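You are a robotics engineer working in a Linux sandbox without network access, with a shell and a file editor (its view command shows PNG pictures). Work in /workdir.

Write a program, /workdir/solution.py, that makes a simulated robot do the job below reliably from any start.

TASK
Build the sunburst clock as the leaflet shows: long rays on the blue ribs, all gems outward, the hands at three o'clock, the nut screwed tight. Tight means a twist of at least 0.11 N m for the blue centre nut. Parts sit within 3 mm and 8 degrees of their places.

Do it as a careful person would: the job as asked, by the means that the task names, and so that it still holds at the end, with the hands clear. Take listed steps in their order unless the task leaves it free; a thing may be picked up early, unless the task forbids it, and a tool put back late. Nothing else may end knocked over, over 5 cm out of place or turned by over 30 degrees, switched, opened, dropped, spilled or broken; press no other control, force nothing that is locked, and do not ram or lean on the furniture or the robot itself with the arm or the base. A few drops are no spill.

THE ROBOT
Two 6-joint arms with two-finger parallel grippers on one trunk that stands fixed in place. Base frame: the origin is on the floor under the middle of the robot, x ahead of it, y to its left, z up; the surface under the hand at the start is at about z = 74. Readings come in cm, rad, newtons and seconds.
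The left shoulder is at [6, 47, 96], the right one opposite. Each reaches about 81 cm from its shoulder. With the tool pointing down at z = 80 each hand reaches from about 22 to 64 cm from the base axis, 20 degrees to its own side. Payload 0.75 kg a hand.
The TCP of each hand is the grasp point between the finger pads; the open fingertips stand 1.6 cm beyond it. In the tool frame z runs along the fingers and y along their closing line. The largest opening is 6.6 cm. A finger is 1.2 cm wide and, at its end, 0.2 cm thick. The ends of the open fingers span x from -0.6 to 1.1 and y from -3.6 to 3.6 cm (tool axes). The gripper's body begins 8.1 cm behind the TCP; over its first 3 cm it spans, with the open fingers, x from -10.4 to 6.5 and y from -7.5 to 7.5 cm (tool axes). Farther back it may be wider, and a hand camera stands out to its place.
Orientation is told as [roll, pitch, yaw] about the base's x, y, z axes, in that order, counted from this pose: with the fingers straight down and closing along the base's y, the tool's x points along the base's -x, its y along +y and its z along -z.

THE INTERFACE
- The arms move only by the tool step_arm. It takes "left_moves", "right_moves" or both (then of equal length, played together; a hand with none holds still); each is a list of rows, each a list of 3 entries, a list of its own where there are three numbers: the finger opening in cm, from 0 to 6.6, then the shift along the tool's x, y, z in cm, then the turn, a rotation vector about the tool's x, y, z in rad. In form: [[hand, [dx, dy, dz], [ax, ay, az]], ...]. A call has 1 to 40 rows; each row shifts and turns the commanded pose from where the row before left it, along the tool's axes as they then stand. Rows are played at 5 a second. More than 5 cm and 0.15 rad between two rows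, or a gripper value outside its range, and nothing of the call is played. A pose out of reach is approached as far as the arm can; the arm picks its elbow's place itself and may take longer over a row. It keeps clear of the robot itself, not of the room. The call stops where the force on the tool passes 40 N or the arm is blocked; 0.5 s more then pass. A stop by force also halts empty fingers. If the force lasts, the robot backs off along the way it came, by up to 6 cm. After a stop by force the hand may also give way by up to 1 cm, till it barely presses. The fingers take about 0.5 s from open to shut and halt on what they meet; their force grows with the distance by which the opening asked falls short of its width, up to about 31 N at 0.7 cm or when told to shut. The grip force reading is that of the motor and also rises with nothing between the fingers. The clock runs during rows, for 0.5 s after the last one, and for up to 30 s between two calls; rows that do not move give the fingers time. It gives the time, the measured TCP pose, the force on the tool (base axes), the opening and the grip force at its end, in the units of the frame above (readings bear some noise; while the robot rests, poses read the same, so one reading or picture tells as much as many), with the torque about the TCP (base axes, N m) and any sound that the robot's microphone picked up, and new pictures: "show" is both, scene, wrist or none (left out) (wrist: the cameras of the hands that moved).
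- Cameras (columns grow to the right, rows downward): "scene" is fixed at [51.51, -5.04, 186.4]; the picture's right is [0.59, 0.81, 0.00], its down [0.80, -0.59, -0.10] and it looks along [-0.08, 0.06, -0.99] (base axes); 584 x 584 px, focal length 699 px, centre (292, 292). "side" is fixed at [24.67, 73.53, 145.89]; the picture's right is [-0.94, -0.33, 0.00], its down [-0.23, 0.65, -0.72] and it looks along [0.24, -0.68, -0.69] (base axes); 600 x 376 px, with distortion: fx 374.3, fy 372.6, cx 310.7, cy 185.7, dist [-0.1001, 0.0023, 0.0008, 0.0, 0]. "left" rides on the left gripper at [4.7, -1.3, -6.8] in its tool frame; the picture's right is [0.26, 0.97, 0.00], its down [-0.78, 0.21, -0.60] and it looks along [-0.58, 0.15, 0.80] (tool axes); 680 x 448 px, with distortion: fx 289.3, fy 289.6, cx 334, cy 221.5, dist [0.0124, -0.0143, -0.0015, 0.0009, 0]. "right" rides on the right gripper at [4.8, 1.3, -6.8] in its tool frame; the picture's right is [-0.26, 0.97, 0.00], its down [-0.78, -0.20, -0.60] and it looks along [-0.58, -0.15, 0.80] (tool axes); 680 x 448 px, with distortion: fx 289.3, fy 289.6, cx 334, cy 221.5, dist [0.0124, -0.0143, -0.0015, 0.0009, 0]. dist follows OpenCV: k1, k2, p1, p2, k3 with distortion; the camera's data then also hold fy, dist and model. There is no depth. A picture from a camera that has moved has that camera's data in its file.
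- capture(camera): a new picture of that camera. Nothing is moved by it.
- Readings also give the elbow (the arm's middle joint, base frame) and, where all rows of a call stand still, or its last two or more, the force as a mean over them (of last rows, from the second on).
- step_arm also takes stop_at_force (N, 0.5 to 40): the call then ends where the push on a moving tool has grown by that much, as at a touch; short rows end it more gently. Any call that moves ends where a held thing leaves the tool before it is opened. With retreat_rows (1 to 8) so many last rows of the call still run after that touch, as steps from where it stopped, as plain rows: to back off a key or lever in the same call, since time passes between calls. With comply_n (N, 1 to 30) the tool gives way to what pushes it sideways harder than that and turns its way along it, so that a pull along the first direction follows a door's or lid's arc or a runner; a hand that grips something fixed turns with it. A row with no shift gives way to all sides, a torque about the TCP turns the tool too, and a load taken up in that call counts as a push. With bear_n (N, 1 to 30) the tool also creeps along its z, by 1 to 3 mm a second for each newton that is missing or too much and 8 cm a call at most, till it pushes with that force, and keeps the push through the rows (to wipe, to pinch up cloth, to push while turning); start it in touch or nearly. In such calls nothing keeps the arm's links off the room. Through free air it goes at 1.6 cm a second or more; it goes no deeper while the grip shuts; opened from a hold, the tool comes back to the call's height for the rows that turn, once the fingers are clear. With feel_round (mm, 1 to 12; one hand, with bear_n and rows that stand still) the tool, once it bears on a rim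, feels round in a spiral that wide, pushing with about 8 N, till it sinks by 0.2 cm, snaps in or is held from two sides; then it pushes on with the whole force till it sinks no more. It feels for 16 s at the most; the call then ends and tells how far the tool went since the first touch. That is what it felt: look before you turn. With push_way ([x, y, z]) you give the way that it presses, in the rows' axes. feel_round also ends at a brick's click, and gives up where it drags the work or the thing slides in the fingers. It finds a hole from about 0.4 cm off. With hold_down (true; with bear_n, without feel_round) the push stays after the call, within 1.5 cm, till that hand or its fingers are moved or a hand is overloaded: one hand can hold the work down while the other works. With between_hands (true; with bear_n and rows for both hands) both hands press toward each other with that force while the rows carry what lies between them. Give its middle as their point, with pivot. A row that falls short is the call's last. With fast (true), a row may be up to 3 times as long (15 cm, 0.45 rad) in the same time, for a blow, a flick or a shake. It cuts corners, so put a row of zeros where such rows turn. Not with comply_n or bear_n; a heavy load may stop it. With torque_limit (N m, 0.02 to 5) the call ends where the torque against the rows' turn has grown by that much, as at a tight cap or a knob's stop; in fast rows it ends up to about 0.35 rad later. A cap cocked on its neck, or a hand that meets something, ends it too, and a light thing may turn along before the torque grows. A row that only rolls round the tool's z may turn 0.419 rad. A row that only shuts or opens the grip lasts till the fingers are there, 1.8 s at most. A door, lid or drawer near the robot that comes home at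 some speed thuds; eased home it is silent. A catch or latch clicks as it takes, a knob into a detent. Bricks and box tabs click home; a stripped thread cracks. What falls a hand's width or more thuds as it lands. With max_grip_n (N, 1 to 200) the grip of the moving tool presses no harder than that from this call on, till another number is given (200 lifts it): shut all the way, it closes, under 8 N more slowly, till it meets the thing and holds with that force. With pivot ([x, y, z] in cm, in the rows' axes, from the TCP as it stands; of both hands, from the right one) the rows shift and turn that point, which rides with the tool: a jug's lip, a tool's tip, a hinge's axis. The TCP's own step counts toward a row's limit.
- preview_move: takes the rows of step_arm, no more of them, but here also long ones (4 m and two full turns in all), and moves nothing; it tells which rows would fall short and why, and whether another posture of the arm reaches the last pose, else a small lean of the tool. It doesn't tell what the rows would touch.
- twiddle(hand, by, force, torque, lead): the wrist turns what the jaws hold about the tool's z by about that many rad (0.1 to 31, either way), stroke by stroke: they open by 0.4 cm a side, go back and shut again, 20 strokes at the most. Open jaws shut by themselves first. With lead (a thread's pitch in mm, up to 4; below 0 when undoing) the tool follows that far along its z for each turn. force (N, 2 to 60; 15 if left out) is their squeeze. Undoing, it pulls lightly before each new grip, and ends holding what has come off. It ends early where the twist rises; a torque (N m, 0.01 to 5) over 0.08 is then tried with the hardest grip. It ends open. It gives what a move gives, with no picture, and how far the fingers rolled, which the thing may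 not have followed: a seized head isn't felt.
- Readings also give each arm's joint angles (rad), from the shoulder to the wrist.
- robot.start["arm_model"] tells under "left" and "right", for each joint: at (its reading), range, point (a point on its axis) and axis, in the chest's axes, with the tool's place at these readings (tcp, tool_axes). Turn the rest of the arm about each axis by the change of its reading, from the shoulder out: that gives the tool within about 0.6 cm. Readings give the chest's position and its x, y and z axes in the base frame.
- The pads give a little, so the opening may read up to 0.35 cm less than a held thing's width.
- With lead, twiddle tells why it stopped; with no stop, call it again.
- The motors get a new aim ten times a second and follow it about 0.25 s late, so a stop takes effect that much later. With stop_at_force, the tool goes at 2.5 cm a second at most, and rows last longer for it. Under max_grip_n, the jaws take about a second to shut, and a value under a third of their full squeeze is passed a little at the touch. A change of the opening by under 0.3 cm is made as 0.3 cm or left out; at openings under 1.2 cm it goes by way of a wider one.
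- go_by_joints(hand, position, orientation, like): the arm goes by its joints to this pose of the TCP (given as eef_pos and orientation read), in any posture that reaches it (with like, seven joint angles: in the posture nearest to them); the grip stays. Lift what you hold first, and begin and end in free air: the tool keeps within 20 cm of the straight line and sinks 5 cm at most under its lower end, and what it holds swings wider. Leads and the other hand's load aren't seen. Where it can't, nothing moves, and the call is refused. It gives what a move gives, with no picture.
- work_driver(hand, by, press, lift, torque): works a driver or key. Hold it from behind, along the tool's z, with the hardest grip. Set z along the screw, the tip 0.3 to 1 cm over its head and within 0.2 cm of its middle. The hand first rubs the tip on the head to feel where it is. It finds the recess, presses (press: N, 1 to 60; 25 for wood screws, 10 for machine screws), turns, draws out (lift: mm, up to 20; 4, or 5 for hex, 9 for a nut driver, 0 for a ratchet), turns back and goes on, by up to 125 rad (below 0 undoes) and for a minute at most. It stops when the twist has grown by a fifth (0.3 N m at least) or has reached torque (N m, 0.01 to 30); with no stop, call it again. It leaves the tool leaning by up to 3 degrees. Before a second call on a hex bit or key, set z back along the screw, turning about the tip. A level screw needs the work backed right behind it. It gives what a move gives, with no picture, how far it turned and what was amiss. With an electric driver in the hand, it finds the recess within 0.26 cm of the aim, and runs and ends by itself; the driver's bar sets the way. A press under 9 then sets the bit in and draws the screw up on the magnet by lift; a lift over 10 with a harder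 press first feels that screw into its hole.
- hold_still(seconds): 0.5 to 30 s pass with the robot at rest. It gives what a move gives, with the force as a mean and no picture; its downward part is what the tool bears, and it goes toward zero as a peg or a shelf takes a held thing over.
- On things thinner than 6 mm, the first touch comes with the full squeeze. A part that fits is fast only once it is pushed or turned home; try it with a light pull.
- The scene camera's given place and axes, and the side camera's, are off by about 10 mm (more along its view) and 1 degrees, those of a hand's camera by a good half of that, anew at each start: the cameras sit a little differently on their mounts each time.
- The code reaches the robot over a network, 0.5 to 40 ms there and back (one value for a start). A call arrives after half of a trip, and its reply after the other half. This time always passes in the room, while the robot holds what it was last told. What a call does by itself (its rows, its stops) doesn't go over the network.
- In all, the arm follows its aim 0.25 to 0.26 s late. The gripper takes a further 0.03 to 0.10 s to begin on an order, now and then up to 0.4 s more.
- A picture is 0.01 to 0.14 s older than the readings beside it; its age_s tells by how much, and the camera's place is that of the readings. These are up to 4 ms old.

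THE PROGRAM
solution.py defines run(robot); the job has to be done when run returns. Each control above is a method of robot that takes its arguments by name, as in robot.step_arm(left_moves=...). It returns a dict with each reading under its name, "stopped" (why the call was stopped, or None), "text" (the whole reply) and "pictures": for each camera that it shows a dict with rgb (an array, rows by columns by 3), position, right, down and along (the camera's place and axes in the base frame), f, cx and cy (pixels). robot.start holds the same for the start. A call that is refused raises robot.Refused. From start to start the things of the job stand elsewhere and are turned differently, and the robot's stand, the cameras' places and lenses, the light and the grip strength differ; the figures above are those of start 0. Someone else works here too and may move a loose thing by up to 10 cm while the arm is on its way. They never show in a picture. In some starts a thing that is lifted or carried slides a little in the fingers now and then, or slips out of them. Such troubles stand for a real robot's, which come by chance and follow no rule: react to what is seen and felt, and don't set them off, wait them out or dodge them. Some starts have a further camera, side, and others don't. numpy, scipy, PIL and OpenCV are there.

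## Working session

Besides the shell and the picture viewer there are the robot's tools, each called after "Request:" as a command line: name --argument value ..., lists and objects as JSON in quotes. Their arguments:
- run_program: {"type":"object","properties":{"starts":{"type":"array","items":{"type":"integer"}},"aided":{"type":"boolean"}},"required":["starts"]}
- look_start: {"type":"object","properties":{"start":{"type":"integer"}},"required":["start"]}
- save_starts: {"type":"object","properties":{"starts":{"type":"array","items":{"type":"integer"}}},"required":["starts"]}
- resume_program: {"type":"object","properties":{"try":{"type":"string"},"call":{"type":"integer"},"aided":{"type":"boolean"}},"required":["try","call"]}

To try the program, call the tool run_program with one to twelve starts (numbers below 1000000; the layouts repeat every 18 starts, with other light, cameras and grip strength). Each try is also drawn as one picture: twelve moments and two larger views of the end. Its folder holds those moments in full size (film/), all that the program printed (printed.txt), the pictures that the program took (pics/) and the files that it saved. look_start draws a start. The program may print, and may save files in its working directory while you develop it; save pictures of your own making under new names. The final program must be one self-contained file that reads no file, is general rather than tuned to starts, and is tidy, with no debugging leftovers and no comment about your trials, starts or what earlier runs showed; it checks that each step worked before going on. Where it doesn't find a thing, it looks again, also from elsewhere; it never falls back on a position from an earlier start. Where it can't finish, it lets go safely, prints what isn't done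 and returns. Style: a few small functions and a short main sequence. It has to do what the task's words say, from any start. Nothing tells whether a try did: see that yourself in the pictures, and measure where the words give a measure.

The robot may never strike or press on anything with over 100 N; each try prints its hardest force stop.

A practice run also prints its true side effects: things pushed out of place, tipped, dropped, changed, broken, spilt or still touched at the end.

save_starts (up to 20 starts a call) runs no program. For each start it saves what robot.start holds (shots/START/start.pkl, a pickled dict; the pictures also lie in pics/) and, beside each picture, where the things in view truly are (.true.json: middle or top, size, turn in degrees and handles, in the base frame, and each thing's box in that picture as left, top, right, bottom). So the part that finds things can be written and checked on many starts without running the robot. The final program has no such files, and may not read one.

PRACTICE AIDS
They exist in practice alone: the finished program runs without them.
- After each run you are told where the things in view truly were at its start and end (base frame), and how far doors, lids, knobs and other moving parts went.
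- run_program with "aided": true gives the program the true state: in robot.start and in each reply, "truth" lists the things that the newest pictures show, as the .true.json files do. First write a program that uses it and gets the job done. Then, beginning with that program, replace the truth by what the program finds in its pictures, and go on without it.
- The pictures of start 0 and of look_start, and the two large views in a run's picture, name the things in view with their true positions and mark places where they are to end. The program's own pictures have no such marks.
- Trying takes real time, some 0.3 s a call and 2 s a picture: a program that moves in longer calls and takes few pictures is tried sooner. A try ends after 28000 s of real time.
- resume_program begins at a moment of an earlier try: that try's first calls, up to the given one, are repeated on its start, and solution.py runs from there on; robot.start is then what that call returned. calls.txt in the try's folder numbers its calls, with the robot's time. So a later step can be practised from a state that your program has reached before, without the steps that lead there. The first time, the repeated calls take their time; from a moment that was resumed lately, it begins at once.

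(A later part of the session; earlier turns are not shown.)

```bash
cd /workdir; ls; wc -l src/*; cat mk.sh; cat src/a_geom.py
```

```text
dev
lst.py
mk.sh
pics
runs
shots
solution.py
src
src_023
src_old1
start0
   189 src/a_geom.py
   147 src/b_vision.py
   241 src/c_arm.py
   624 src/d_job.py
  1201 src/main.py
    99 src/z_shim.py
  2501 total
#!/bin/bash
cd /workdir/src; cat a_geom.py b_vision.py c_arm.py d_job.py > main.py
if [ "$1" = final ]; then cp main.py ../solution.py; else cat main.py z_shim.py $1 > ../solution.py; fi
python3 -c "import ast;ast.parse(open('/workdir/solution.py').read())"; wc -l main.py
"""Builds the sunburst clock: long rays, short rays, dial, hour hand, minute hand, nut.

The scene camera tells roughly where things lie. Each hand's camera is calibrated on the bare
clock body, then measures every part before it is gripped, in the grip, and on its seat.
Units are cm and rad; a pose is a 4x4 matrix, a twist a shift and a rotation vector.
"""
from contextlib import suppress
from dataclasses import dataclass, replace
from functools import cache
from itertools import count, product

import cv2
import numpy as np
from numpy.linalg import inv, norm
from scipy.optimize import least_squares, linear_sum_assignment
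from scipy.spatial.transform import Rotation

random = np.random.default_rng(0)


class Mishap(Exception):
    """A step did not work; it is worth looking again and trying anew."""


class Stuck(Exception):
    """The job cannot go on."""


# ---------------------------------------------------------------- poses

def pose(*values):
    """The pose of a twist, given as an array (or a stack of them) or as its first numbers."""
    t = np.array(values[0] if np.ndim(values[0]) else (values + (0,) * 6)[:6], float)
    m = np.tile(np.eye(4), t.shape[:-1] + (1, 1))
    m[..., :3, :3] = Rotation.from_rotvec(t[..., 3:]).as_matrix()
    m[..., :3, 3] = t[..., :3]
    return m


def twist(m):
    return np.concatenate([m[..., :3, 3], Rotation.from_matrix(m[..., :3, :3]).as_rotvec()], -1)


def turn(x=0.0, y=0.0, z=0.0):
    return pose(0, 0, 0, x, y, z)


def spins(angles):
    return pose(np.outer(angles, (0, 0, 0, 0, 0, 1)))


def raised(m, height):
    return pose(0, 0, height) @ m


def levelled(m, z):
    return pose(*m[:2, 3], z, 0, 0, np.arctan2(m[1, 0], m[0, 0]))


def apart(a, b):
    return norm(a[..., :3, 3] - b[..., :3, 3], axis=-1)


def apply(m, points):
    return points @ np.swapaxes(m[..., :3, :3], -1, -2) + m[..., None, :3, 3]


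# ---------------------------------------------------------------- what things look like
# A shape is a convex point set and the mix of red, green and blue in which it outshines what
# borders on it (None: it only hides; ANY: it just differs). Later shapes cover earlier ones.

PALE, GREY, BRIGHT = (-1, 1, 1), (-1.5, 1.5, 0), (0, 0, 1)
DARK, BLUE, PINK = (-1, 0, 0), (-1, 0, 1), (0.5, -1.3, 1.1)
GLOSSY_BLACK, MIRROR, ANY = (-1.8, 1.2, 0.2), (-0.8, 0, 0), (0, 0, 0)


def box(xs, ys, zs):
    return np.array(list(product(xs, ys, zs)), float)


def square(width, *zs):
    return box((-width / 2, width / 2), (-width / 2, width / 2), zs)


def rings(*radii_and_heights, sides=24, x=0.0):
    angles = np.arange(sides) * 2 * np.pi / sides
    return np.array([[x + r * np.cos(a), r * np.sin(a), z]
                     for r, z in radii_and_heights for a in angles])


def placed(shapes, frame):
    return [(apply(frame, points), colour) for points, colour in shapes]


def corners(shapes):
    return np.vstack([points for points, _ in shapes])


def bar_shapes(length, width, height):
    ends, sides = (-length / 2, length / 2), (-width / 2, width / 2)
    return [(box(ends, sides, (-height / 2, height / 2)), None), (box(ends, sides, [height / 2]), PALE)]


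def ray_shapes(length, tiles, gem_colour):
    starts = np.linspace(2.56 - length / 2, length / 2 - 2.43, tiles)
    return [*bar_shapes(length, 1.3, 1.16),
            *[(box((x, x + 0.9), (-0.45, 0.45), [0.63]), MIRROR) for x in starts],
            (rings((0.59, 0.63), (0.3, 0.92), sides=12, x=length / 2 - 0.72), gem_colour)]


def hand_shapes(length, hole, colour):
    faces = (0.05, 0.3)
    pointer = np.vstack([box([1], (-0.3, 0.3), faces), box([length - 1.2], (-0.46, 0.46), faces),
                         box([length], [0], faces)])
    return [(pointer, colour), (rings((1.1, 0), (1.1, 0.9)), colour), (square(hole, 0.9), ANY)]


def finger_shapes(opening):
    """The two fingers in the tool frame; only their tapered ends are known well."""
    def cut(z):
        along = (1.6 - z) / 3.1
        return box((-0.16 - 1.075 * along, 0.83 + 0.628 * along),
                   opening / 2 + np.array([0.007 + 0.291 * along, 0.167 + 1.34 * along]), [z])
    return [(np.vstack([cut(low), cut(high)]) * [1, side, 1], colour)
            for low, high, colour in ((1.6, -1.5, DARK), (-1.4, -5.5, None)) for side in (-1, 1)]


RIB = np.vstack([box((5.0, 8.6), (-0.246, 0.246), (0, 0.56)), box((5.21, 8.39), (-0.03, 0.03), [0.78])])
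CLOCK = [(rings((10.46, 0), (10.46, -0.5), sides=48), GREY),
         *[(apply(turn(z=hour * np.pi / 6), RIB), BRIGHT if hour % 3 else BLUE) for hour in range(12)],
         (np.vstack([square(1.4, 0, 2.5), rings((0.3, 5.4), sides=8)]), None)]
MAT, TABLE = -2.1, -3.1   # heights in the clock's frame
BOARD = box((-15.8, 16), (-43, 43), [MAT])
RIM_AND_LEAFLET = [box((16 + step, 40), (-60, 60), [MAT + 0.6 + 1.7 * max(step - 2, 0)]) for step in range(15)]
TRUNK = [box((0, 21), (-80, 80), [84]), *(rings((10, 94), x=6) + (0, y, 0) for y in (-47, 47))]   # in the base frame


@dataclass(eq=False)
class Kind:
    """A kind of part. Its frame has x toward the gem, the 12 or the pointer, and z up."""
    name: str
    shapes: list
    width: float              # between the fingers
    floor: float              # height that the fingertips have to stay above
    headings: tuple           # ways that the hand may face when it grips
    seats: list               # where it ends, in the clock's frame
    entry: float              # height over its seat at which it first meets the rib or the post
    offsets: tuple = (0.0,)   # places along x where it may be gripped
    rolls: tuple = (0.0,)     # how it may be rolled when it is met or seated, for some more reach
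    upright: "Kind" = None    # what it is when it has not fallen over
    righting: tuple = (0.0, 0.0)   # the turn with which it is put down so that it comes upright

    def __post_init__(self):
        self.upright = self.upright or self
        self.bottom = corners(self.shapes)[:, 2].min()


@dataclass(eq=False)
class Part:
    kind: Kind
    pose: np.ndarray

    @property
    def shapes(self):
        return placed(self.kind.shapes, self.pose)


def ray_kind(name, length, tiles, gem_colour, hours):
    seats = [turn(z=hour * np.pi / 6) @ pose(4.2 + length / 2, 0, 0.58) for hour in hours]
    return Kind(name, ray_shapes(length, tiles, gem_colour), 1.3, -0.58, (0, np.pi), seats, 0.8,
                offsets=tuple(np.arange(0.5, 2 - length / 2, -1)), rolls=(0, 0.1, -0.1))


ANY_WAY = tuple(np.radians(np.arange(0, 360, 15)))
ALONG_POINTER = tuple(a for a in ANY_WAY if abs(np.cos(a)) > 0.7)
LONG = ray_kind("long ray", 9.8, 5, BLUE, (0, 3, 6, 9))
SHORT = ray_kind("short ray", 7.3, 3, DARK, (1, 2, 4, 5, 7, 8, 10, 11))
DIAL = Kind("dial", [(rings((6, 0), (6, 0.4)), PALE), (rings((0.3, 0.45), (0.15, 0.65), sides=8, x=5.5), PINK),
                     (rings((1.55, 1.5)), MIRROR), (square(1.5, 1.5), ANY)], 3.1, 0.5, ANY_WAY, [pose(0, 0, 1.2)], 4.2)
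HOUR = Kind("hour hand", hand_shapes(3.6, 1.1, GLOSSY_BLACK), 2.2, 0, ALONG_POINTER,
            [pose(0, 0, 2.7, 0, 0, -np.pi / 2)], 2.7)
MINUTE = Kind("minute hand", hand_shapes(5.4, 0.8, PINK), 2.2, 0, ALONG_POINTER, [pose(0, 0, 3.6)], 1.8)
NUT = Kind("nut", [(rings((1.2, 0), (1.2, 1.6), (0.55, 2.2), sides=12), BLUE)], 2.35, 0, ANY_WAY[1::2],
           [pose(0, 0, 5.0)], 0.3)   # its seat is where its thread starts
RAYS, ORDER = (LONG, SHORT), (LONG, SHORT, DIAL, HOUR, MINUTE, NUT)
FALLEN = {ray: replace(ray, shapes=bar_shapes(np.ptp(corners(ray.shapes)[:, 0]), 1.22, 1.3), width=1.2, floor=-0.3,
                       offsets=(0.0,), righting=(-0.95, 0)) for ray in RAYS}   # on its side, the gem toward -y
```

```bash
cd /workdir; cat src/b_vision.py
```

```text
# ---------------------------------------------------------------- seeing

def camera_place(picture):
    axes = np.array([picture["right"], picture["down"], picture["along"]]).T
    return pose(*picture["position"], *Rotation.from_matrix(axes).as_rotvec())


def fill(canvas, spots, value):
    hull = cv2.convexHull(np.clip(spots * 16, -1e5, 1e5).round().astype(np.int32))
    cv2.fillConvexPoly(canvas, hull, value, shift=4)


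class View:
    """An undistorted picture and its camera's place. A fourth layer marks the usable pixels."""

    def __init__(self, picture, place):
        self.place, self.f, self.centre = place, picture["f"], np.array([picture["cx"], picture["cy"]])
        lens = np.array([[self.f, 0, picture["cx"]], [0, picture.get("fy", self.f), picture["cy"]], [0, 0, 1]])
        ideal = lens.copy()
        ideal[1, 1] = self.f
        image = np.dstack([picture["rgb"], np.ones(picture["rgb"].shape[:2])]).astype(np.float32)
        self.image = cv2.undistort(image, lens, np.array(picture.get("dist", np.zeros(5))), None, ideal)

    def project(self, points):
        seen = apply(inv(self.place), points)
        return seen[..., :2] / np.maximum(seen[..., 2:], 0.3) * self.f + self.centre

    def hide(self, shapes, frame):
        mask = np.zeros(self.image.shape[:2], np.uint8)
        for points, _ in shapes:
            fill(mask, self.project(apply(frame, points)), 1)
        self.image[cv2.dilate(mask, np.ones((5, 5))) > 0, 3] = 0
        return self

    def from_above(self, xs, ys, z):
        """The picture as it falls on a level plane; rows follow y and columns x."""
        grid = np.stack(np.broadcast_arrays(xs[None], ys[:, None], z), -1)
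        return pixels(self.image, self.project(grid))


def pixels(image, spots):
    return cv2.remap(image, spots.astype(np.float32), None, cv2.INTER_LINEAR)


class Outline:
    """Spots along the visible edges of some shapes in one view, and how they move with a twist."""

    def __init__(self, view, shapes, frame, spacing):
        layers, found = np.full(view.image.shape[:2], -1, np.float32), []
        for layer, (points, colour) in enumerate(shapes):
            spots = view.project(apply(frame, points))
            fill(layers, spots, layer)
            loop = cv2.convexHull(spots.astype(np.float32), returnPoints=False)[:, 0]
            loop = np.r_[loop, loop[0]]
            sides = np.diff(spots[loop], axis=0)
            run = np.r_[0, np.cumsum(norm(sides, axis=1))]
            if colour:
                at = np.linspace(0, run[-1], 2 * int(np.clip(run[-1] / spacing, 8, 150)) + 1)[1::2]
                found.append(np.c_[np.array([np.interp(at, run, axis) for axis in points[loop].T]).T,
                                   sides[np.searchsorted(run, at) - 1, ::-1] * [1, -1],
                                   np.tile([*colour, layer], (len(at), 1))])
        points, normals, colours, layer = np.split(np.vstack(found), [3, 5, 8], axis=1)
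        normals = normals / (norm(normals, axis=1, keepdims=True) + 1e-9)
        spots = view.project(apply(frame, points))
        near = spots + np.multiply.outer([-1.5, 1.5, 3], normals)
        keep = ((pixels(layers, near) <= layer.T) & (pixels(view.image, near)[..., 3] > 0.9)).all(0)
        keep[0] |= not keep.any()
        self.view, self.spots, self.normals = view, spots[keep], normals[keep]
        self.colours = colours[keep].astype(np.float32)
        self.unsigned, self.certain = ~self.colours.any(1), norm(self.colours, axis=1) >= 1
        self.flow = (view.project(apply(frame @ pose(1e-4 * np.eye(6)), points[keep])) - self.spots) / 1e-4
        self.across = (self.flow * self.normals).sum(-1).T

    def contrast(self, moves, blur):
        """The step in colour across each spot, after each of some moves in the picture."""
        image = cv2.blur(self.view.image, (2 * blur + 1,) * 2)
        inner, outer = (pixels(image, moves + (self.spots + side * (blur + 0.5) * self.normals)) for side in (-1, 1))
        change = (inner - outer)[..., :3]
        steps = np.einsum("mnc,nc->mn", change, self.colours)
        steps[:, self.unsigned] = norm(change[:, self.unsigned], axis=-1) / 2
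        return steps * (inner[..., 3] * outer[..., 3]) ** 2

    def on_edge(self):
        before, here, after = self.contrast(np.multiply.outer([-2.5, 0, 2.5], self.normals), 1)
        return (here > 12) & (here > before) & (here > after)


@dataclass
class Fit:
    pose: np.ndarray
    support: float            # share of the outline that lies on an edge of the right colour
    last_support: float       # the same in the last view alone
    score: float
    information: np.ndarray   # inverse covariance of the pose's twist


def fit(views, shapes, guess, sigma, reach):
    """Moves a guessed pose, uncertain by the twist sigma or reach pixels, till the outlines match."""
    sigma, best = np.array(sigma), np.zeros((1, 6))
    for scale in np.geomspace(reach, 0.15, int(3 * np.log(reach / 0.15))):
        outlines = [Outline(view, shapes, guess @ pose(best[0]), 4 + scale) for view in views]
        across = np.vstack([o.across for o in outlines])
        spread = inv(6 * across.T @ across / len(across) / scale ** 2 + np.diag(2 / sigma ** 2))
        size = 600 if scale > 1 else 200
        trials = np.vstack([best, best[random.integers(len(best), size=size)]
                            + random.normal(size=(size, 6)) @ np.linalg.cholesky(spread).T])
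        scores = -2 * ((trials / sigma) ** 2).sum(1)
        for o in outlines:
            steps = o.contrast(np.tensordot(trials - best[0], o.flow, 1), max(1, round(scale / 2)))
            scores += np.arcsinh(np.maximum(steps, -10) / 20).sum(1) * (1 + scale / 4)
        best = trials[np.argsort(-scores)[:20 if scale > 1 else 5]]
    marks = [np.array([o.on_edge(), o.certain]) for o in outlines]
    on_edge, certain = np.hstack(marks)
    supports = [m.all(0).sum() / max(m[1].sum(), 20) for m in (np.hstack(marks), marks[-1])]
    return Fit(guess @ pose(best[0]), *supports, scores.max() - 0.4 * certain.sum(),
               across[on_edge].T @ across[on_edge] / 1.5 ** 2)


def stencil(group, cell, size):
    """How much of each cell some convex point sets cover, seen from above."""
    mask = np.zeros((8 * size + 4,) * 2, np.float32)
    for points in group:
        fill(mask, 4 * (points[:, :2] / cell + size) + 1.5, 1)
    return cv2.resize(mask, None, fx=0.25, fy=0.25, interpolation=cv2.INTER_AREA)


def search(view, shapes, centre, half, cell=0.25, turns=np.radians(np.arange(0, 360, 5))):
    """Level poses round centre at which the shapes match the picture, as (score, pose), best first."""
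    size = int(norm(corners(shapes)[:, :2], axis=1).max() / cell) + 1
    xs, ys = (centre[i] + np.arange(-half[i] / cell - size, half[i] / cell + size) * cell for i in (0, 1))
    scores, total, frames = 0, 0, spins(turns)
    for colour in {colour for _, colour in shapes} - {None, ANY}:
        group = [points for points, c in shapes if c == colour]
        plan = view.from_above(xs, ys, centre[2] + np.vstack(group)[:, 2].mean())
        slope = np.gradient(cv2.GaussianBlur(plan[..., :3] @ np.float32(colour), (0, 0), 0.7))
        slope = slope / (np.hypot(*slope) + 8) * cv2.erode(plan[..., 3], None)
        inflow = -np.gradient(slope[0], axis=0) - np.gradient(slope[1], axis=1)
        weight = sum(cv2.arcLength(cv2.convexHull(np.float32(p[:, :2] / cell)), True) for p in group) ** 0.5
        masks = [stencil([apply(frame, points) for points in group], cell, size) for frame in frames]
        scores += np.array([cv2.matchTemplate(inflow, mask, cv2.TM_CCORR) for mask in masks]) / weight
        total += weight
    top = scores.max(0)
    peaks = sorted(np.argwhere(top == cv2.dilate(top, np.ones((5, 5)))), key=lambda peak: -top[tuple(peak)])
    return [(top[j, i] / total, pose(xs[i + size], ys[j + size], centre[2], 0, 0, turns[scores[:, j, i].argmax()]))
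            for j, i in peaks[:100]]
```

```bash
cd /workdir; cat src/c_arm.py
```

```text
# ---------------------------------------------------------------- moving

DOWN = turn(y=np.pi)
REACH = 60.1   # of the wrist from the shoulder, just short of a straight elbow
STEADY = 58.5  # the same where the arm has to stand quite still
BEND = 2.15    # the most that the wrist bends
OPEN = 6.6
BODY = box(np.linspace(-10.4, 6.5, 9), np.linspace(-7.5, 7.5, 8), [-8.1])
CAMERA = box(np.linspace(2.5, 7.5, 4), np.linspace(-3.5, 3.5, 5), [-5.5])
LEAD = np.array([[-0.002, -0.024, 0, 0, 0, 0], [0.002, 0.004, 0, 0, 0, 0]])   # to overcome friction, either way


class Arm:
    """One arm. Its readings are off by a fixed angle at each joint, which calibration finds."""

    def __init__(self, robot, side):
        model = robot.start["arm_model"][side]
        shoulder, elbow, wrist = np.array(model["point"])[[1, 3, 5]]
        self.links = norm([elbow - shoulder, wrist - elbow, model["tcp"] - wrist], axis=1)
        self.shoulder = shoulder + robot.start["chest position"]
        self.home = pose(20, 68 * np.sign(shoulder[1]), 105) @ DOWN
        self.robot, self.side, self.opening = robot, side, OPEN
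        self.missed = []   # tool poses that it failed to get to
        self.read(robot.start)
        self.aim, self.lead, self.offsets = self.joints, np.zeros(6), np.zeros(6)
        self.mount = inv(self.tool) @ camera_place(robot.start["pictures"][side])

    def forward(self, q):
        upper, fore = (Rotation.from_euler("ZY", np.stack([q[..., 0], slope], -1))
                       for slope in (q[..., 1], q[..., 1] + q[..., 2]))
        hand = fore * Rotation.from_euler("ZYZ", q[..., 3:])
        tcp = sum(link.apply([0, 0, length]) for link, length in zip((upper, fore, hand), self.links))
        return pose(np.concatenate([self.shoulder + tcp, hand.as_rotvec()], -1))

    def wrist(self, tool):
        return tool[..., :3, 3] - self.links[2] * tool[..., :3, 2] - self.shoulder

    def inverse(self, tool, reach=REACH):
        """Joint angles for a tool pose, or for the nearest one at that height which is in reach."""
        x, y, z = self.wrist(tool).T
        span = np.minimum(norm([x, y, z], axis=0), reach)
        first, second = (np.arccos(np.minimum((a * a + span ** 2 - b * b) / (2 * a * span), 1))
                         for a, b in (self.links[:2], self.links[1::-1]))
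        swing, slope = np.arctan2(y, x), np.arccos(z / span)
        fore = Rotation.from_euler("ZY", np.stack([swing, slope + second], -1))
        hand = (fore.inv() * Rotation.from_matrix(tool[..., :3, :3])).as_euler("ZYZ")
        return np.concatenate([np.stack([swing, slope - first, first + second], -1), hand], -1)

    def strain(self, tools, lift):
        """How awkward tool poses are, and those up to lift above them; far over 20 is impossible."""
        q = self.inverse(tools) - self.offsets
        span = np.maximum(*(norm(self.wrist(raised(tools, h)), axis=-1) for h in (0, lift)))
        from_trunk = norm((self.wrist(tools) + self.shoulder)[..., :2], axis=-1)
        over = np.maximum([span - 59.5, 28 - from_trunk, abs(q[..., 5]) - 2.85, q[..., 4] - 2.05, 0.3 - q[..., 4]], 0).sum(0)
        misses = sum((apart(tools, m) < 12) & (norm((tools - m)[..., :3, :3], axis=(-2, -1)) < 0.25) for m in self.missed)
        return 20 * (1 + tools[..., 2, 2]) + 0.5 * np.maximum(span - 57, 0) + 200 * over + 7 * misses

    def read(self, reply):
        angles = Rotation.from_euler("xyz", reply[self.side + "_orientation"]).as_rotvec()
        self.joints = self.inverse(pose(*reply[self.side + "_eef_pos"], *angles) @ DOWN, np.inf)
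        self.reply, self.width = reply, reply[self.side + "_opening"]

    @property
    def tool(self):
        return self.forward(self.joints + self.offsets)

    @property
    def aimed(self):
        return self.forward(self.aim + self.offsets)

    def line(self, start, goal, step):
        """Joint angles along a straight line, the wrist rolling the way round that its range allows."""
        first, last = self.forward(np.array([start, goal]) * [1, 1, 1, 1, 1, 0])
        way = twist(inv(first) @ last)
        for n in count(int(norm(way[:3]) / step) + 2):
            path = self.inverse(first @ pose(np.linspace(0 * way, way, n)))
            path[:, 5] += np.linspace(start[5], goal[5], n)
            path[0], path[-1] = start, goal
            path[1:, 4] = np.minimum(path[1:, 4], BEND)
            if norm(self.steps(path)[:, 3:], axis=1).max() < 0.135:
                return path

    def steps(self, path):
        tools = self.forward(np.array(path))
        return twist(inv(tools[:-1]) @ tools[1:])

    def move(self, *tools, opening=None, step=4.0, wait=1, **options):
        """Goes through tool poses, then waits some rows."""
        orders = [self.aim + self.lead]
        for tool in tools:
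            for joints in self.line(self.aim, self.inverse(tool) - self.offsets, step)[1:]:
                lead = np.clip(self.lead + 6 * (joints - self.aim), *LEAD)
                orders += [self.aim + lead] * bool(norm(lead - self.lead) > 0.01) + [joints + lead]
                self.aim, self.lead = joints, lead
        self.opening = self.opening if opening is None else opening
        rows = [[self.opening, s[:3], s[3:]] for s in self.steps(orders + orders[-1:] * wait).round(7).tolist()]
        for i in range(0, len(rows), 40):
            self.read(self.robot.step_arm(**{self.side + "_moves": rows[i:i + 40]}, **options))
            if self.reply["stopped"] or "out of reach" in self.reply["text"]:
                self.missed.append(self.aimed)
                self.rebase()
                raise Mishap(self.reply["stopped"] or "a pose is out of reach")

    def rebase(self):
        self.aim, self.lead = self.joints, np.zeros(6)

    @property
    def lag(self):
        """The twist by which the aim lies beyond the tool."""
        return twist(inv(self.tool) @ self.aimed)

    @property
    def torque(self):
        """The torque against the tool's clockwise turn."""
        return -self.tool[:3, 2] @ self.reply[self.side + "_ft_torque"]

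    @property
    def push(self):
        """The force with which the tool bears down."""
        return self.reply[self.side + "_wrist_force"][2]

    def glide(self, tool):
        """Goes slowly to a pose nearby, allowing for the lag. Returns the new lag."""
        self.move(tool @ pose(self.lag), step=1.0)
        return self.lag

    def grip(self, opening):
        self.move(opening=opening, wait=3)

    def take(self, tool):
        for height in (0.7, 0):
            self.glide(raised(tool, height))
        self.grip(0)

    def picture(self):
        return self.robot.capture(camera=self.side)["pictures"][self.side]

    def view(self, picture, joints):
        tool = self.forward(joints + self.offsets)
        return View(picture, tool @ self.mount).hide(finger_shapes(self.width + 0.05), tool)

    def look(self):
        return self.view(self.picture(), self.joints)


def gripper_points(opening):
    """Points on the fingers, the camera and the gripper's body, in the tool frame."""
    fingers = [np.linspace(points[:4], points[4:], 4).reshape(-1, 3) for points, _ in finger_shapes(opening)]
    return np.vstack([*fingers, CAMERA, BODY])


class Terrain:
    """The height of some solids, each grown sideways by a margin, at each place round the clock."""
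    CELL = 0.25

    def __init__(self, clock, solids, margin=0.25):
        self.corner = clock[:2, 3] - (40, 80)
        self.heights = np.full((640, 320), clock[2, 3] + TABLE, np.float32)
        for points in sorted(solids, key=lambda p: p[:, 2].max()):
            fill(self.heights, (points[:, :2] - self.corner) / self.CELL, points[:, 2].max())
        self.heights = cv2.dilate(self.heights, np.ones((2 * round(margin / self.CELL) + 1,) * 2))

    def under(self, points):
        i, j = np.clip(((points[..., :2] - self.corner) / self.CELL).round().astype(int), 0, (319, 639)).T
        return self.heights[j, i].T

    def depth(self, frames, points):
        """How far the deepest of the points would stick in something, for each frame."""
        spots = apply(frames, points)
        return (self.under(spots) - spots[..., 2]).max(-1)


# ---------------------------------------------------------------- calibrating

CLOCK_VIEWS = ((-2.4, 0.45, 0.0), (-1.6, 0.3, 0.7), (-0.8, 0.55, -0.3), (0.0, 0.2, 0.0),
               (0.8, 0.55, 0.3), (1.6, 0.3, -0.7), (2.4, 0.45, 0.0))   # roll, lean, lean's bearing
MOUNT_SIGMA = np.array([0.5, 0.5, 0.5, 0.008, 0.008, 0.008])
OFFSET_SIGMA = np.array([0.03, 0.012, 0.012, 0.06, 0.06, 0.06])


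def clock_views(arm, clock):
    ahead = np.arctan2(*(clock[:2, 3] - arm.shoulder[:2])[::-1])
    return [pose(*clock[:3, 3], 0, 0, ahead + bearing) @ turn(y=-lean) @ turn(z=roll - bearing) @ DOWN @ pose(4, 0, -14)
            for roll, lean, bearing in CLOCK_VIEWS]


def sighting(view, found):
    """A fitted pose in the camera's frame, and the matrix that scales its errors to unit size."""
    covariance = inv(found.information + np.eye(6)) + np.diag([0.03] * 3 + [0.002] * 3) ** 2
    return inv(view.place) @ found.pose, inv(np.linalg.cholesky(covariance))


def sight_fingers(arm, pictures):
    """Finds the tool frame from the hand's camera; in the mean picture only the fingers stay sharp."""
    view = View({**pictures[0], "rgb": np.mean([p["rgb"] for p in pictures], 0)}, arm.mount)
    found = fit([view], finger_shapes(arm.width), np.eye(4), MOUNT_SIGMA, 40)
    if found.support < 0.4:
        raise Stuck(f"the {arm.side} camera does not show the fingers")
    return sighting(view, found)


def adjust(arms, clock, fingers, sightings):
    """Sets the arms' offsets and mounts so that all sightings agree. Returns the clock's pose."""
    mounts = {arm: inv(fingers[arm][0]) for arm in arms}

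    def errors(x):
        seen = []
        for arm, values in zip(arms, x[4:].reshape(-1, 12)):
            arm.offsets, arm.mount = values[:6], pose(values[6:]) @ mounts[arm]
            joints, poses, scales = map(np.array, zip(*sightings[arm]))
            cameras = arm.forward(joints + arm.offsets) @ arm.mount
            off = twist(inv(cameras @ poses) @ clock @ pose(*x[:3], 0, 0, x[3]))
            seen += [*np.einsum("nij,nj->ni", scales, off), fingers[arm][1] @ values[6:], arm.offsets / OFFSET_SIGMA]
        return np.r_[np.ravel(seen), x[:4] / (3, 3, 0.25, 0.05)]

    x = np.zeros(4 + 12 * len(arms))
    for loss in ("soft_l1", "cauchy"):
        x = least_squares(errors, x, loss=loss, f_scale=2, x_scale="jac", max_nfev=30).x
    errors(x)
    return clock @ pose(*x[:3], 0, 0, x[3])


def calibrate(arms, clock, shots):
    """shots: for each arm, (joint angles, picture) pairs that show the bare clock. Returns its pose."""
    fingers = {arm: sight_fingers(arm, [picture for _, picture in shots[arm]]) for arm in arms}
    for arm in arms:
        arm.mount = inv(fingers[arm][0])
    for sigma, reach in (((3, 3, 2, 0.08, 0.08, 0.08), 50), ((0.5, 0.5, 0.5, 0.02, 0.02, 0.02), 8)):
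        sightings = {arm: [] for arm in arms}
        for arm in arms:
            for joints, picture in shots[arm]:
                view = arm.view(picture, joints)
                found = fit([view], CLOCK, clock, sigma, reach)
                if found.support > 0.55:
                    sightings[arm].append((joints, *sighting(view, found)))
            if len(sightings[arm]) < (2 if reach > 10 else 5):
                raise Stuck(f"the {arm.side} camera does not show the clock well enough")
        clock = adjust(arms, clock, fingers, sightings)
    return clock
```

```bash
cd /workdir; sed -n 1,330p src/d_job.py
```

```text
# ---------------------------------------------------------------- keeping track of the parts

GEM_SEEN = 10
FLIPS = spins([0, np.pi])
PLAY = np.array([0.2, 0.2, 0.26, 0.14, 0.07, 0.2])   # the twist by which a seated part may seem to be off


def gem_showing(view, ray, at):
    """How clearly a view shows a ray's gem where a pose has it."""
    gem, colour = ray.shapes[-1]
    return min(fit([view], [(gem, c)], at, (0.25, 0.08, 0.1, 0.01, 0.01, 0.01), 4).score for c in {colour, DARK})


class Bench:
    """What is known of the clock and its parts. Built parts have their poses in the clock's frame."""

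    def __init__(self, clock):
        self.clock, self.loose, self.built = clock, [], []
        self.mistaken = []   # parts that were not what and where they seemed to be

    @property
    def shapes(self):
        return CLOCK + [shape for part in self.built for shape in part.shapes]

    def terrain(self, without=None, margin=0.25):
        fixed = [BOARD, *RIM_AND_LEAFLET, *(points for points, _ in self.shapes)]
        loose = [points for part in self.loose if part is not without for points, _ in part.shapes]
        return Terrain(self.clock, [apply(self.clock, points) for points in fixed] + loose + TRUNK, margin)

    def free_seats(self, kind):
        return [seat for seat in kind.seats if not any(part.pose is seat for part in self.built)]

    def missing(self):
        return [kind for kind in ORDER for _ in self.free_seats(kind)]

    def accept(self, part, slack):
        """Counts a loose part as built if it lies on a free seat. A nut there may be on its thread."""
        limits = (1.1, 1.1, 1.8, 1, 1, np.inf) if part.kind is NUT else slack * PLAY
        for seat in self.free_seats(part.kind.upright):
            if part.kind in ORDER and (abs(twist(inv(self.clock @ seat) @ part.pose)) < limits).all():
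                part.pose = seat
                self.loose.remove(part)
                self.built.append(part)
                return True
        return False

    def reject(self, part, at):
        part.pose = at
        self.built.remove(part)
        self.loose.append(part)

    def on_clock(self, part):
        return apart(part.pose, self.clock) < 12

    def blank(self, view):
        """Takes the built rays out of a view while others are sought, lest they pass for loose ones."""
        for part in self.built * any(map(self.free_seats, RAYS)):
            view.hide([(corners(part.kind.shapes) * (1.05, 1.3, 1), None)], self.clock @ part.pose)
        return view

    def find_parts(self, views):
        """Takes the best matches that do not lie on one another as the loose parts."""
        matches, wanted, self.loose = [], self.missing(), []
        for view, look in product(map(self.blank, views), [k for k in (*ORDER, *FALLEN.values()) if k.upright in wanted]):
            kind = look.upright
            centre = apply(self.clock, np.array([[-3.5, 0, MAT - kind.bottom]]))[0]
            weight = (1.15 if kind is LONG else 1) * (1 if look is kind else 0.5)
            for score, at in search(view, look.shapes, centre, (18.5, 52)):
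                doubts = sum(p.kind is kind and norm((p.pose - at)[:2, 3]) < 2.5 for p in self.mistaken)
                matches.append((score * weight * 0.75 ** doubts, Part(kind, at)))
        ground, taken = self.terrain(), []
        for _, part in sorted(matches, key=lambda match: -match[0]):
            inner = apply(part.pose, corners(part.kind.shapes) * (0.7, 0.7, 1))
            if part.kind in wanted and np.mean(Terrain(self.clock, taken).under(inner) > self.clock[2, 3] + MAT) < 0.4:
                wanted.remove(part.kind)
                taken.append(corners(part.shapes))
                self.loose.append(Part(part.kind, levelled(part.pose, np.median(ground.under(inner)) - part.kind.bottom)))

    def recognise(self, part, view):
        """Looks for a part round its supposed place, on whatever it may lie there. Returns a fit and a kind."""
        below = self.terrain(part).under(corners(part.shapes))
        floors = {round(z, 1) for z in (part.pose[2, 3] + part.kind.bottom, *np.quantile(below, (0.2, 0.8), method="nearest"))}

        def best_match(kind):
            return max((search(view, kind.shapes, (*part.pose[:2, 3], floor - kind.bottom), (3, 3), 0.2)[0]
                        for floor in floors), key=lambda match: match[0])[1]

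        if part.kind.upright not in RAYS:
            return self.measure(Part(part.kind, best_match(part.kind)), [view]), part.kind
        fits = [(self.measure(Part(ray, at), [view]), ray) for ray in RAYS if self.free_seats(ray)
                for look in (ray, FALLEN[ray]) for at in best_match(look) @ FLIPS]
        return max(fits, key=lambda f: f[0].score + 3 * max(gem_showing(view, f[1], f[0].pose), GEM_SEEN))

    def measure(self, part, views):
        """A part's pose in some views; that it lies flat on the mat or the table is the likelier."""
        kind = part.kind
        rest = Terrain(self.clock, [apply(self.clock, BOARD)]).under(part.pose[:3, 3]) - kind.bottom
        flat = fit(views, kind.shapes, levelled(part.pose, rest), (0.3, 0.3, 0.1, 0.01, 0.01, 0.1), 6)
        free = fit(views, kind.shapes, part.pose, (0.5, 0.5, 0.6, 0.15, 0.25, 0.1), 12)
        return free if free.score > 1.08 * flat.score + 3 and free.pose[2, 3] > rest - 0.6 else flat

    def locate(self, part, *views):
        """Sets a part's pose from the views of a hand's camera. Tells whether they show it."""
        found, kind = (self.measure(part, views), part.kind) if views[1:] else self.recognise(part, *views)
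        if found.support < (0.4 if kind is kind.upright else 0.5) or found.last_support < 0.3:
            return False
        part.kind, part.pose = kind, found.pose
        self.loose = [p for p in self.loose if p is part or apart(p.pose, part.pose) > 1]
        return True

    def doubt(self, part):
        """Notes that a part is not what or where it seemed to be. Returns the mishap."""
        self.mistaken.append(Part(part.kind.upright, part.pose))
        return Mishap(f"the {part.kind.name} cannot be taken from where it seemed to be")

    def way_out(self, part):
        """Where something lies close beside a ray, its freer side as a sign along its y; else 0."""
        sides = apply(part.pose, box([0], np.linspace(-2.2, 2.2, 12), [0.2]))
        blocked = self.terrain(part).under(sides) > sides[:, 2]
        return np.sign(blocked[:6].sum() - blocked[6:].sum()) * (part.kind.upright in RAYS and not self.on_clock(part))

    def follow_clock(self, view):
        """The clock body stands loose, so it is measured again before each part goes on."""
        found = fit([view], self.shapes, self.clock, (0.2, 0.2, 0.1, 0.003, 0.003, 0.015), 8)
        if found.support > 0.5:
            self.clock = levelled(found.pose, self.clock[2, 3])

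    def measure_built(self, parts, views):
        """Fits built parts in some views, each of which is first put right by the clock that it shows."""
        for view in views:
            found = fit([view], self.shapes, self.clock, (0.3, 0.3, 0.2, 0.01, 0.01, 0.02), 10)
            view.place = self.clock @ inv(found.pose) @ view.place
        for part in parts:
            later = [p for p in self.built[self.built.index(part) + 1:] if p.kind not in RAYS]
            cover = [(apply(inv(part.pose), points), None) for p in later for points, _ in p.shapes]
            yield fit(views, part.kind.shapes + cover, self.clock @ part.pose, (0.3, 0.2, 0.25, 0.05, 0.08, 0.12), 10)

    def free_spots(self, part):
        """Poses on the mat where a part can be put down with room round it."""
        kind, tipped = part.kind, turn(*part.kind.righting)
        points = apply(tipped, corners(kind.shapes))
        low, high = points.min(0) - (1.5, 3, 0), points.max(0) + (1.5, 3, 0)
        room = box(np.linspace(low[0], high[0], 14), np.linspace(low[1], high[1], 9), [low[2] + 0.3])
        spots = pose(np.array([[x, y, MAT - low[2], 0, 0, heading] for x, y, heading in
                               product(np.arange(-13, 9, 2.5), np.arange(-39, 40, 3), ANY_WAY[::2])]))
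        spots = self.clock @ spots[(abs(apply(spots, points)[..., :2]) < BOARD.max(0)[:2] - 1.5).all((1, 2))]
        return spots[self.terrain(part).depth(spots, room) < 0] @ tipped


# ---------------------------------------------------------------- choosing grips

TILTS = np.radians([0, 6, -6, 12, -12, 19, -19, 26, -26, 33, -33])
PAD = pose(0.33, 0, 1.25)   # the middle of the fingertips' faces, in the tool frame
HOVER = 1.8                 # height over a part, or over its seat's entry, for the last look
RELAY_COST = 5              # of putting a part down for another grip or the other hand
IMPOSSIBLE = 40


@cache
def grips(kind):
    """Tool poses in a part's frame, with the fingertips just above its floor, and a cost for each."""
    poses, costs = [], []
    for heading, offset, tilt in product(kind.headings, kind.offsets, TILTS):
        height = kind.floor + 0.2 + 0.35 * np.cos(tilt) + 0.5 * abs(np.sin(tilt))
        poses.append(pose(offset, 0, height, 0, 0, heading) @ turn(y=tilt) @ DOWN @ inv(PAD) @ pose(0.25 * (kind is NUT)))
        costs.append(0.3 * abs(offset + 1.5) + 20 * abs(tilt) * (kind is NUT))
    return np.array(poses), np.array(costs)


def rolled(kind, at):
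    return at @ np.array([turn(x=roll) for roll in kind.rolls])


def hold_costs(arms, tools, lift, terrain, points):
    """What it costs each arm to take some tool poses, given in an array of any shape."""
    flat = tools.reshape(-1, 4, 4)
    clash = 15 * np.maximum(terrain.depth(flat, points), 0)
    return np.array([arm.strain(flat, lift) + clash for arm in arms]).reshape(len(arms), *tools.shape[:-2])


def grip_costs(arms, kind, at, lift, terrain):
    """What it costs to hold a part at a pose: by arm, grip and roll."""
    poses, own = grips(kind)
    costs = hold_costs(arms, rolled(kind, at) @ poses[:, None], lift, terrain, gripper_points(kind.width + 1.3))
    return costs + own[:, None] / 2 + 20 * np.abs(kind.rolls)


def pick_costs(arms, bench, part):
    return grip_costs(arms, part.kind, part.pose, HOVER, bench.terrain(part))


def seat_costs(arms, bench, kind, seat, part=None):
    places = bench.clock @ seat @ spins((-0.6, 0.6) if kind is NUT else [0])
    return np.max([grip_costs(arms, kind, at, kind.entry + HOVER, bench.terrain(part)) for at in places], 0)


def choose(arms, bench, parts, active):
    """The next of some like parts and its seat, paired so that few parts have to change hands."""
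    kind = parts[0].kind.upright
    seats = bench.free_seats(kind)
    for part in parts:
        if part.kind is not kind or bench.on_clock(part):
            return part, min(seats, key=lambda seat: apart(bench.clock @ seat, part.pose))
    picks = np.array([pick_costs(arms, bench, part).min(-1) for part in parts])[:, None]
    puts = np.array([seat_costs(arms, bench, kind, seat).min(-1) for seat in seats])[None]
    costs = np.minimum((picks + puts).min(-1), picks.min(-1) + puts.min((-2, -1))[..., None] + RELAY_COST)
    swap = [100 * (arm is not active) for arm in arms]
    i, j = min(zip(*linear_sum_assignment(costs.min(-1))),
               key=lambda pair: costs[pair].min() + swap[costs[pair].argmin()])
    return parts[i], seats[j]


@dataclass
class Route:
    arm: Arm
    tool: np.ndarray   # its pose at the part, in the part's frame
    grip: np.ndarray   # the same once the fingers have shut
    spot: np.ndarray   # where the part is put down on the way, or None
    cost: float


def route(arms, bench, part, seat):
    """The cheapest way to move a part to its seat, or to a spot from which it can go there."""
    kind, (poses, own), spot = part.kind, grips(part.kind), None
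    pick, put = pick_costs(arms, bench, part), seat_costs(arms, bench, kind.upright, seat, part).min(-1)
    costs = pick.min(-1) + put if kind is kind.upright else np.inf
    if np.min(costs) > pick.min() + put.min() + RELAY_COST:
        spots = random.permutation(bench.free_spots(part))[:400]
        bulk = np.vstack([CAMERA, BODY[abs(BODY[:, 1]) > 7]])
        there = hold_costs(arms, spots[:, None] @ poses, HOVER, bench.terrain(part), bulk) + own / 2
        first, second = pick.min(-1)[:, None] + there, (put[:, None] + there if kind is kind.upright else 0 * there)
        totals = first.min((0, 2)) + second.min((0, 2)) + 0.03 * apart(spots, bench.clock)
        if totals.min() + RELAY_COST / 2 < np.min(costs):
            costs, spot = first[:, totals.argmin()], spots[totals.argmin()]
    side, grip = np.unravel_index(costs.argmin(), costs.shape)
    roll = turn(x=kind.rolls[pick[side, grip].argmin()])
    return Route(arms[side], roll @ poses[grip], poses[grip], spot, costs.min())


def stroke(arm, axis, grip):
    """The longest run of turns, clockwise about an upright axis, that an arm can make with a grip."""
    turns = spins(np.radians(np.arange(360, -360, -15)))
    runs = np.split(turns, np.flatnonzero(arm.strain(axis @ turns @ grip, 1) > 8))
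    return max((run[1:20] for run in runs), key=len)


# ---------------------------------------------------------------- handling

SEATED = 0.3   # a part that stays less than this above its seat is home
THREAD = 0.5   # how far the nut goes down on its thread
SNUG, TIGHT = 0.17, 0.3   # N m as the wrist reads it, which is up to 0.05 more than the nut gets
ASKEW = 0.08   # a hand that is turned by more than this is worth straightening


def lower(arm, tool, entry):
    """Works a held part down to a tool pose, circling where it catches. Returns the height left."""
    lag = pose(np.mean([arm.glide(raised(tool, entry + above)) for above in (1.0, 0.4)], 0))
    height, aim, stalls = entry + 0.4, entry + 0.3, 0
    while height > SEATED and stalls < 4:
        radius, goal = 0.15 + 0.07 * stalls, max(height - 0.8, -0.4)
        angles = random.uniform(0, 2 * np.pi) + np.linspace(0, 2 * np.pi, 7)
        circle = [pose(radius * np.cos(a), radius * np.sin(a), h) for a, h in zip(angles, np.linspace(aim, goal, 7))]
        arm.move(*(np.array([*circle, pose(0, 0, goal)]) @ tool @ lag))
        before, height = height, (arm.tool - tool)[2, 3]
        stalled = height > before - 0.2
        aim, stalls = (height + 0.1, stalls + 1) if stalled else (goal, 0)
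    return height


def feel_down(arm, tool):
    """Goes down in small steps toward a tool pose. Tells whether the fingers have room to get there."""
    for height in (1.7, 1.3):
        arm.glide(raised(tool, height))
    for _ in range(16):
        arm.move(raised(arm.aimed, -0.1))
        if (arm.tool - tool)[2, 3] < 0.3:
            return True
        if arm.push > 12:
            break
    return False


def draw_out(arm, ray, side):
    """Pinches as much of a ray as the fingers can get at, draws it to one side and lets go."""
    shift = pose(*1.7 * side * ray.pose[:2, 1])
    arm.grip(0)
    arm.move(shift @ arm.aimed, step=0.3)
    arm.grip(ray.kind.width + 1.0)
    arm.move(raised(arm.aimed, 4), step=2.5)
    ray.pose = shift @ ray.pose


def screw(arm, axis, turns):
    """Makes a stroke with the gripped nut, step by step and pushing lightly. Tells whether it came tight."""
    push, grip = pose(*(arm.aimed - arm.tool)[:3, 3]), inv(axis @ turns[0]) @ arm.tool
    snug_steps = 0
    for tool in raised(push, -0.3) @ axis @ turns[1:] @ grip:
        arm.move(tool)
        snug_steps += arm.torque > SNUG
        if arm.torque > TIGHT or snug_steps == 3:
            return True
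    return False


class Job:
    def __init__(self, robot):
        self.robot, self.arms = robot, [Arm(robot, "left"), Arm(robot, "right")]
        self.bench, self.scene_shift = Bench(pose(46, 0, 74 - TABLE)), np.eye(4)
        self.active = None    # the arm that is over the table
        self.held = None      # the part in its hand, posed in the tool frame
        self.pending = None   # a part that was put down on the way, and its seat
        self.tight = False

    def scene(self):
        self.use(None)
        picture = self.robot.capture(camera="scene")["pictures"]["scene"]
        return View(picture, self.scene_shift @ camera_place(picture))

    def start(self):
        """Finds the clock body and calibrates both arms and the scene camera on it."""
        for arm in self.arms:
            arm.move(raised(arm.aimed, 5), arm.home)
        view = self.scene()
        guess = search(view, CLOCK, self.bench.clock[:3, 3], (25, 35), turns=np.radians(np.arange(-45, 45, 3)))[0][1]
        seen = fit([view], CLOCK, guess, (0.5, 0.5, 2, 0.005, 0.005, 0.05), 4)
        if seen.support < 0.5:
            raise Stuck("the clock body is not to be seen")
        self.bench.clock, shots = guess, {arm: [] for arm in self.arms}
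        for arm in self.arms:
            for tool in clock_views(arm, guess):
```

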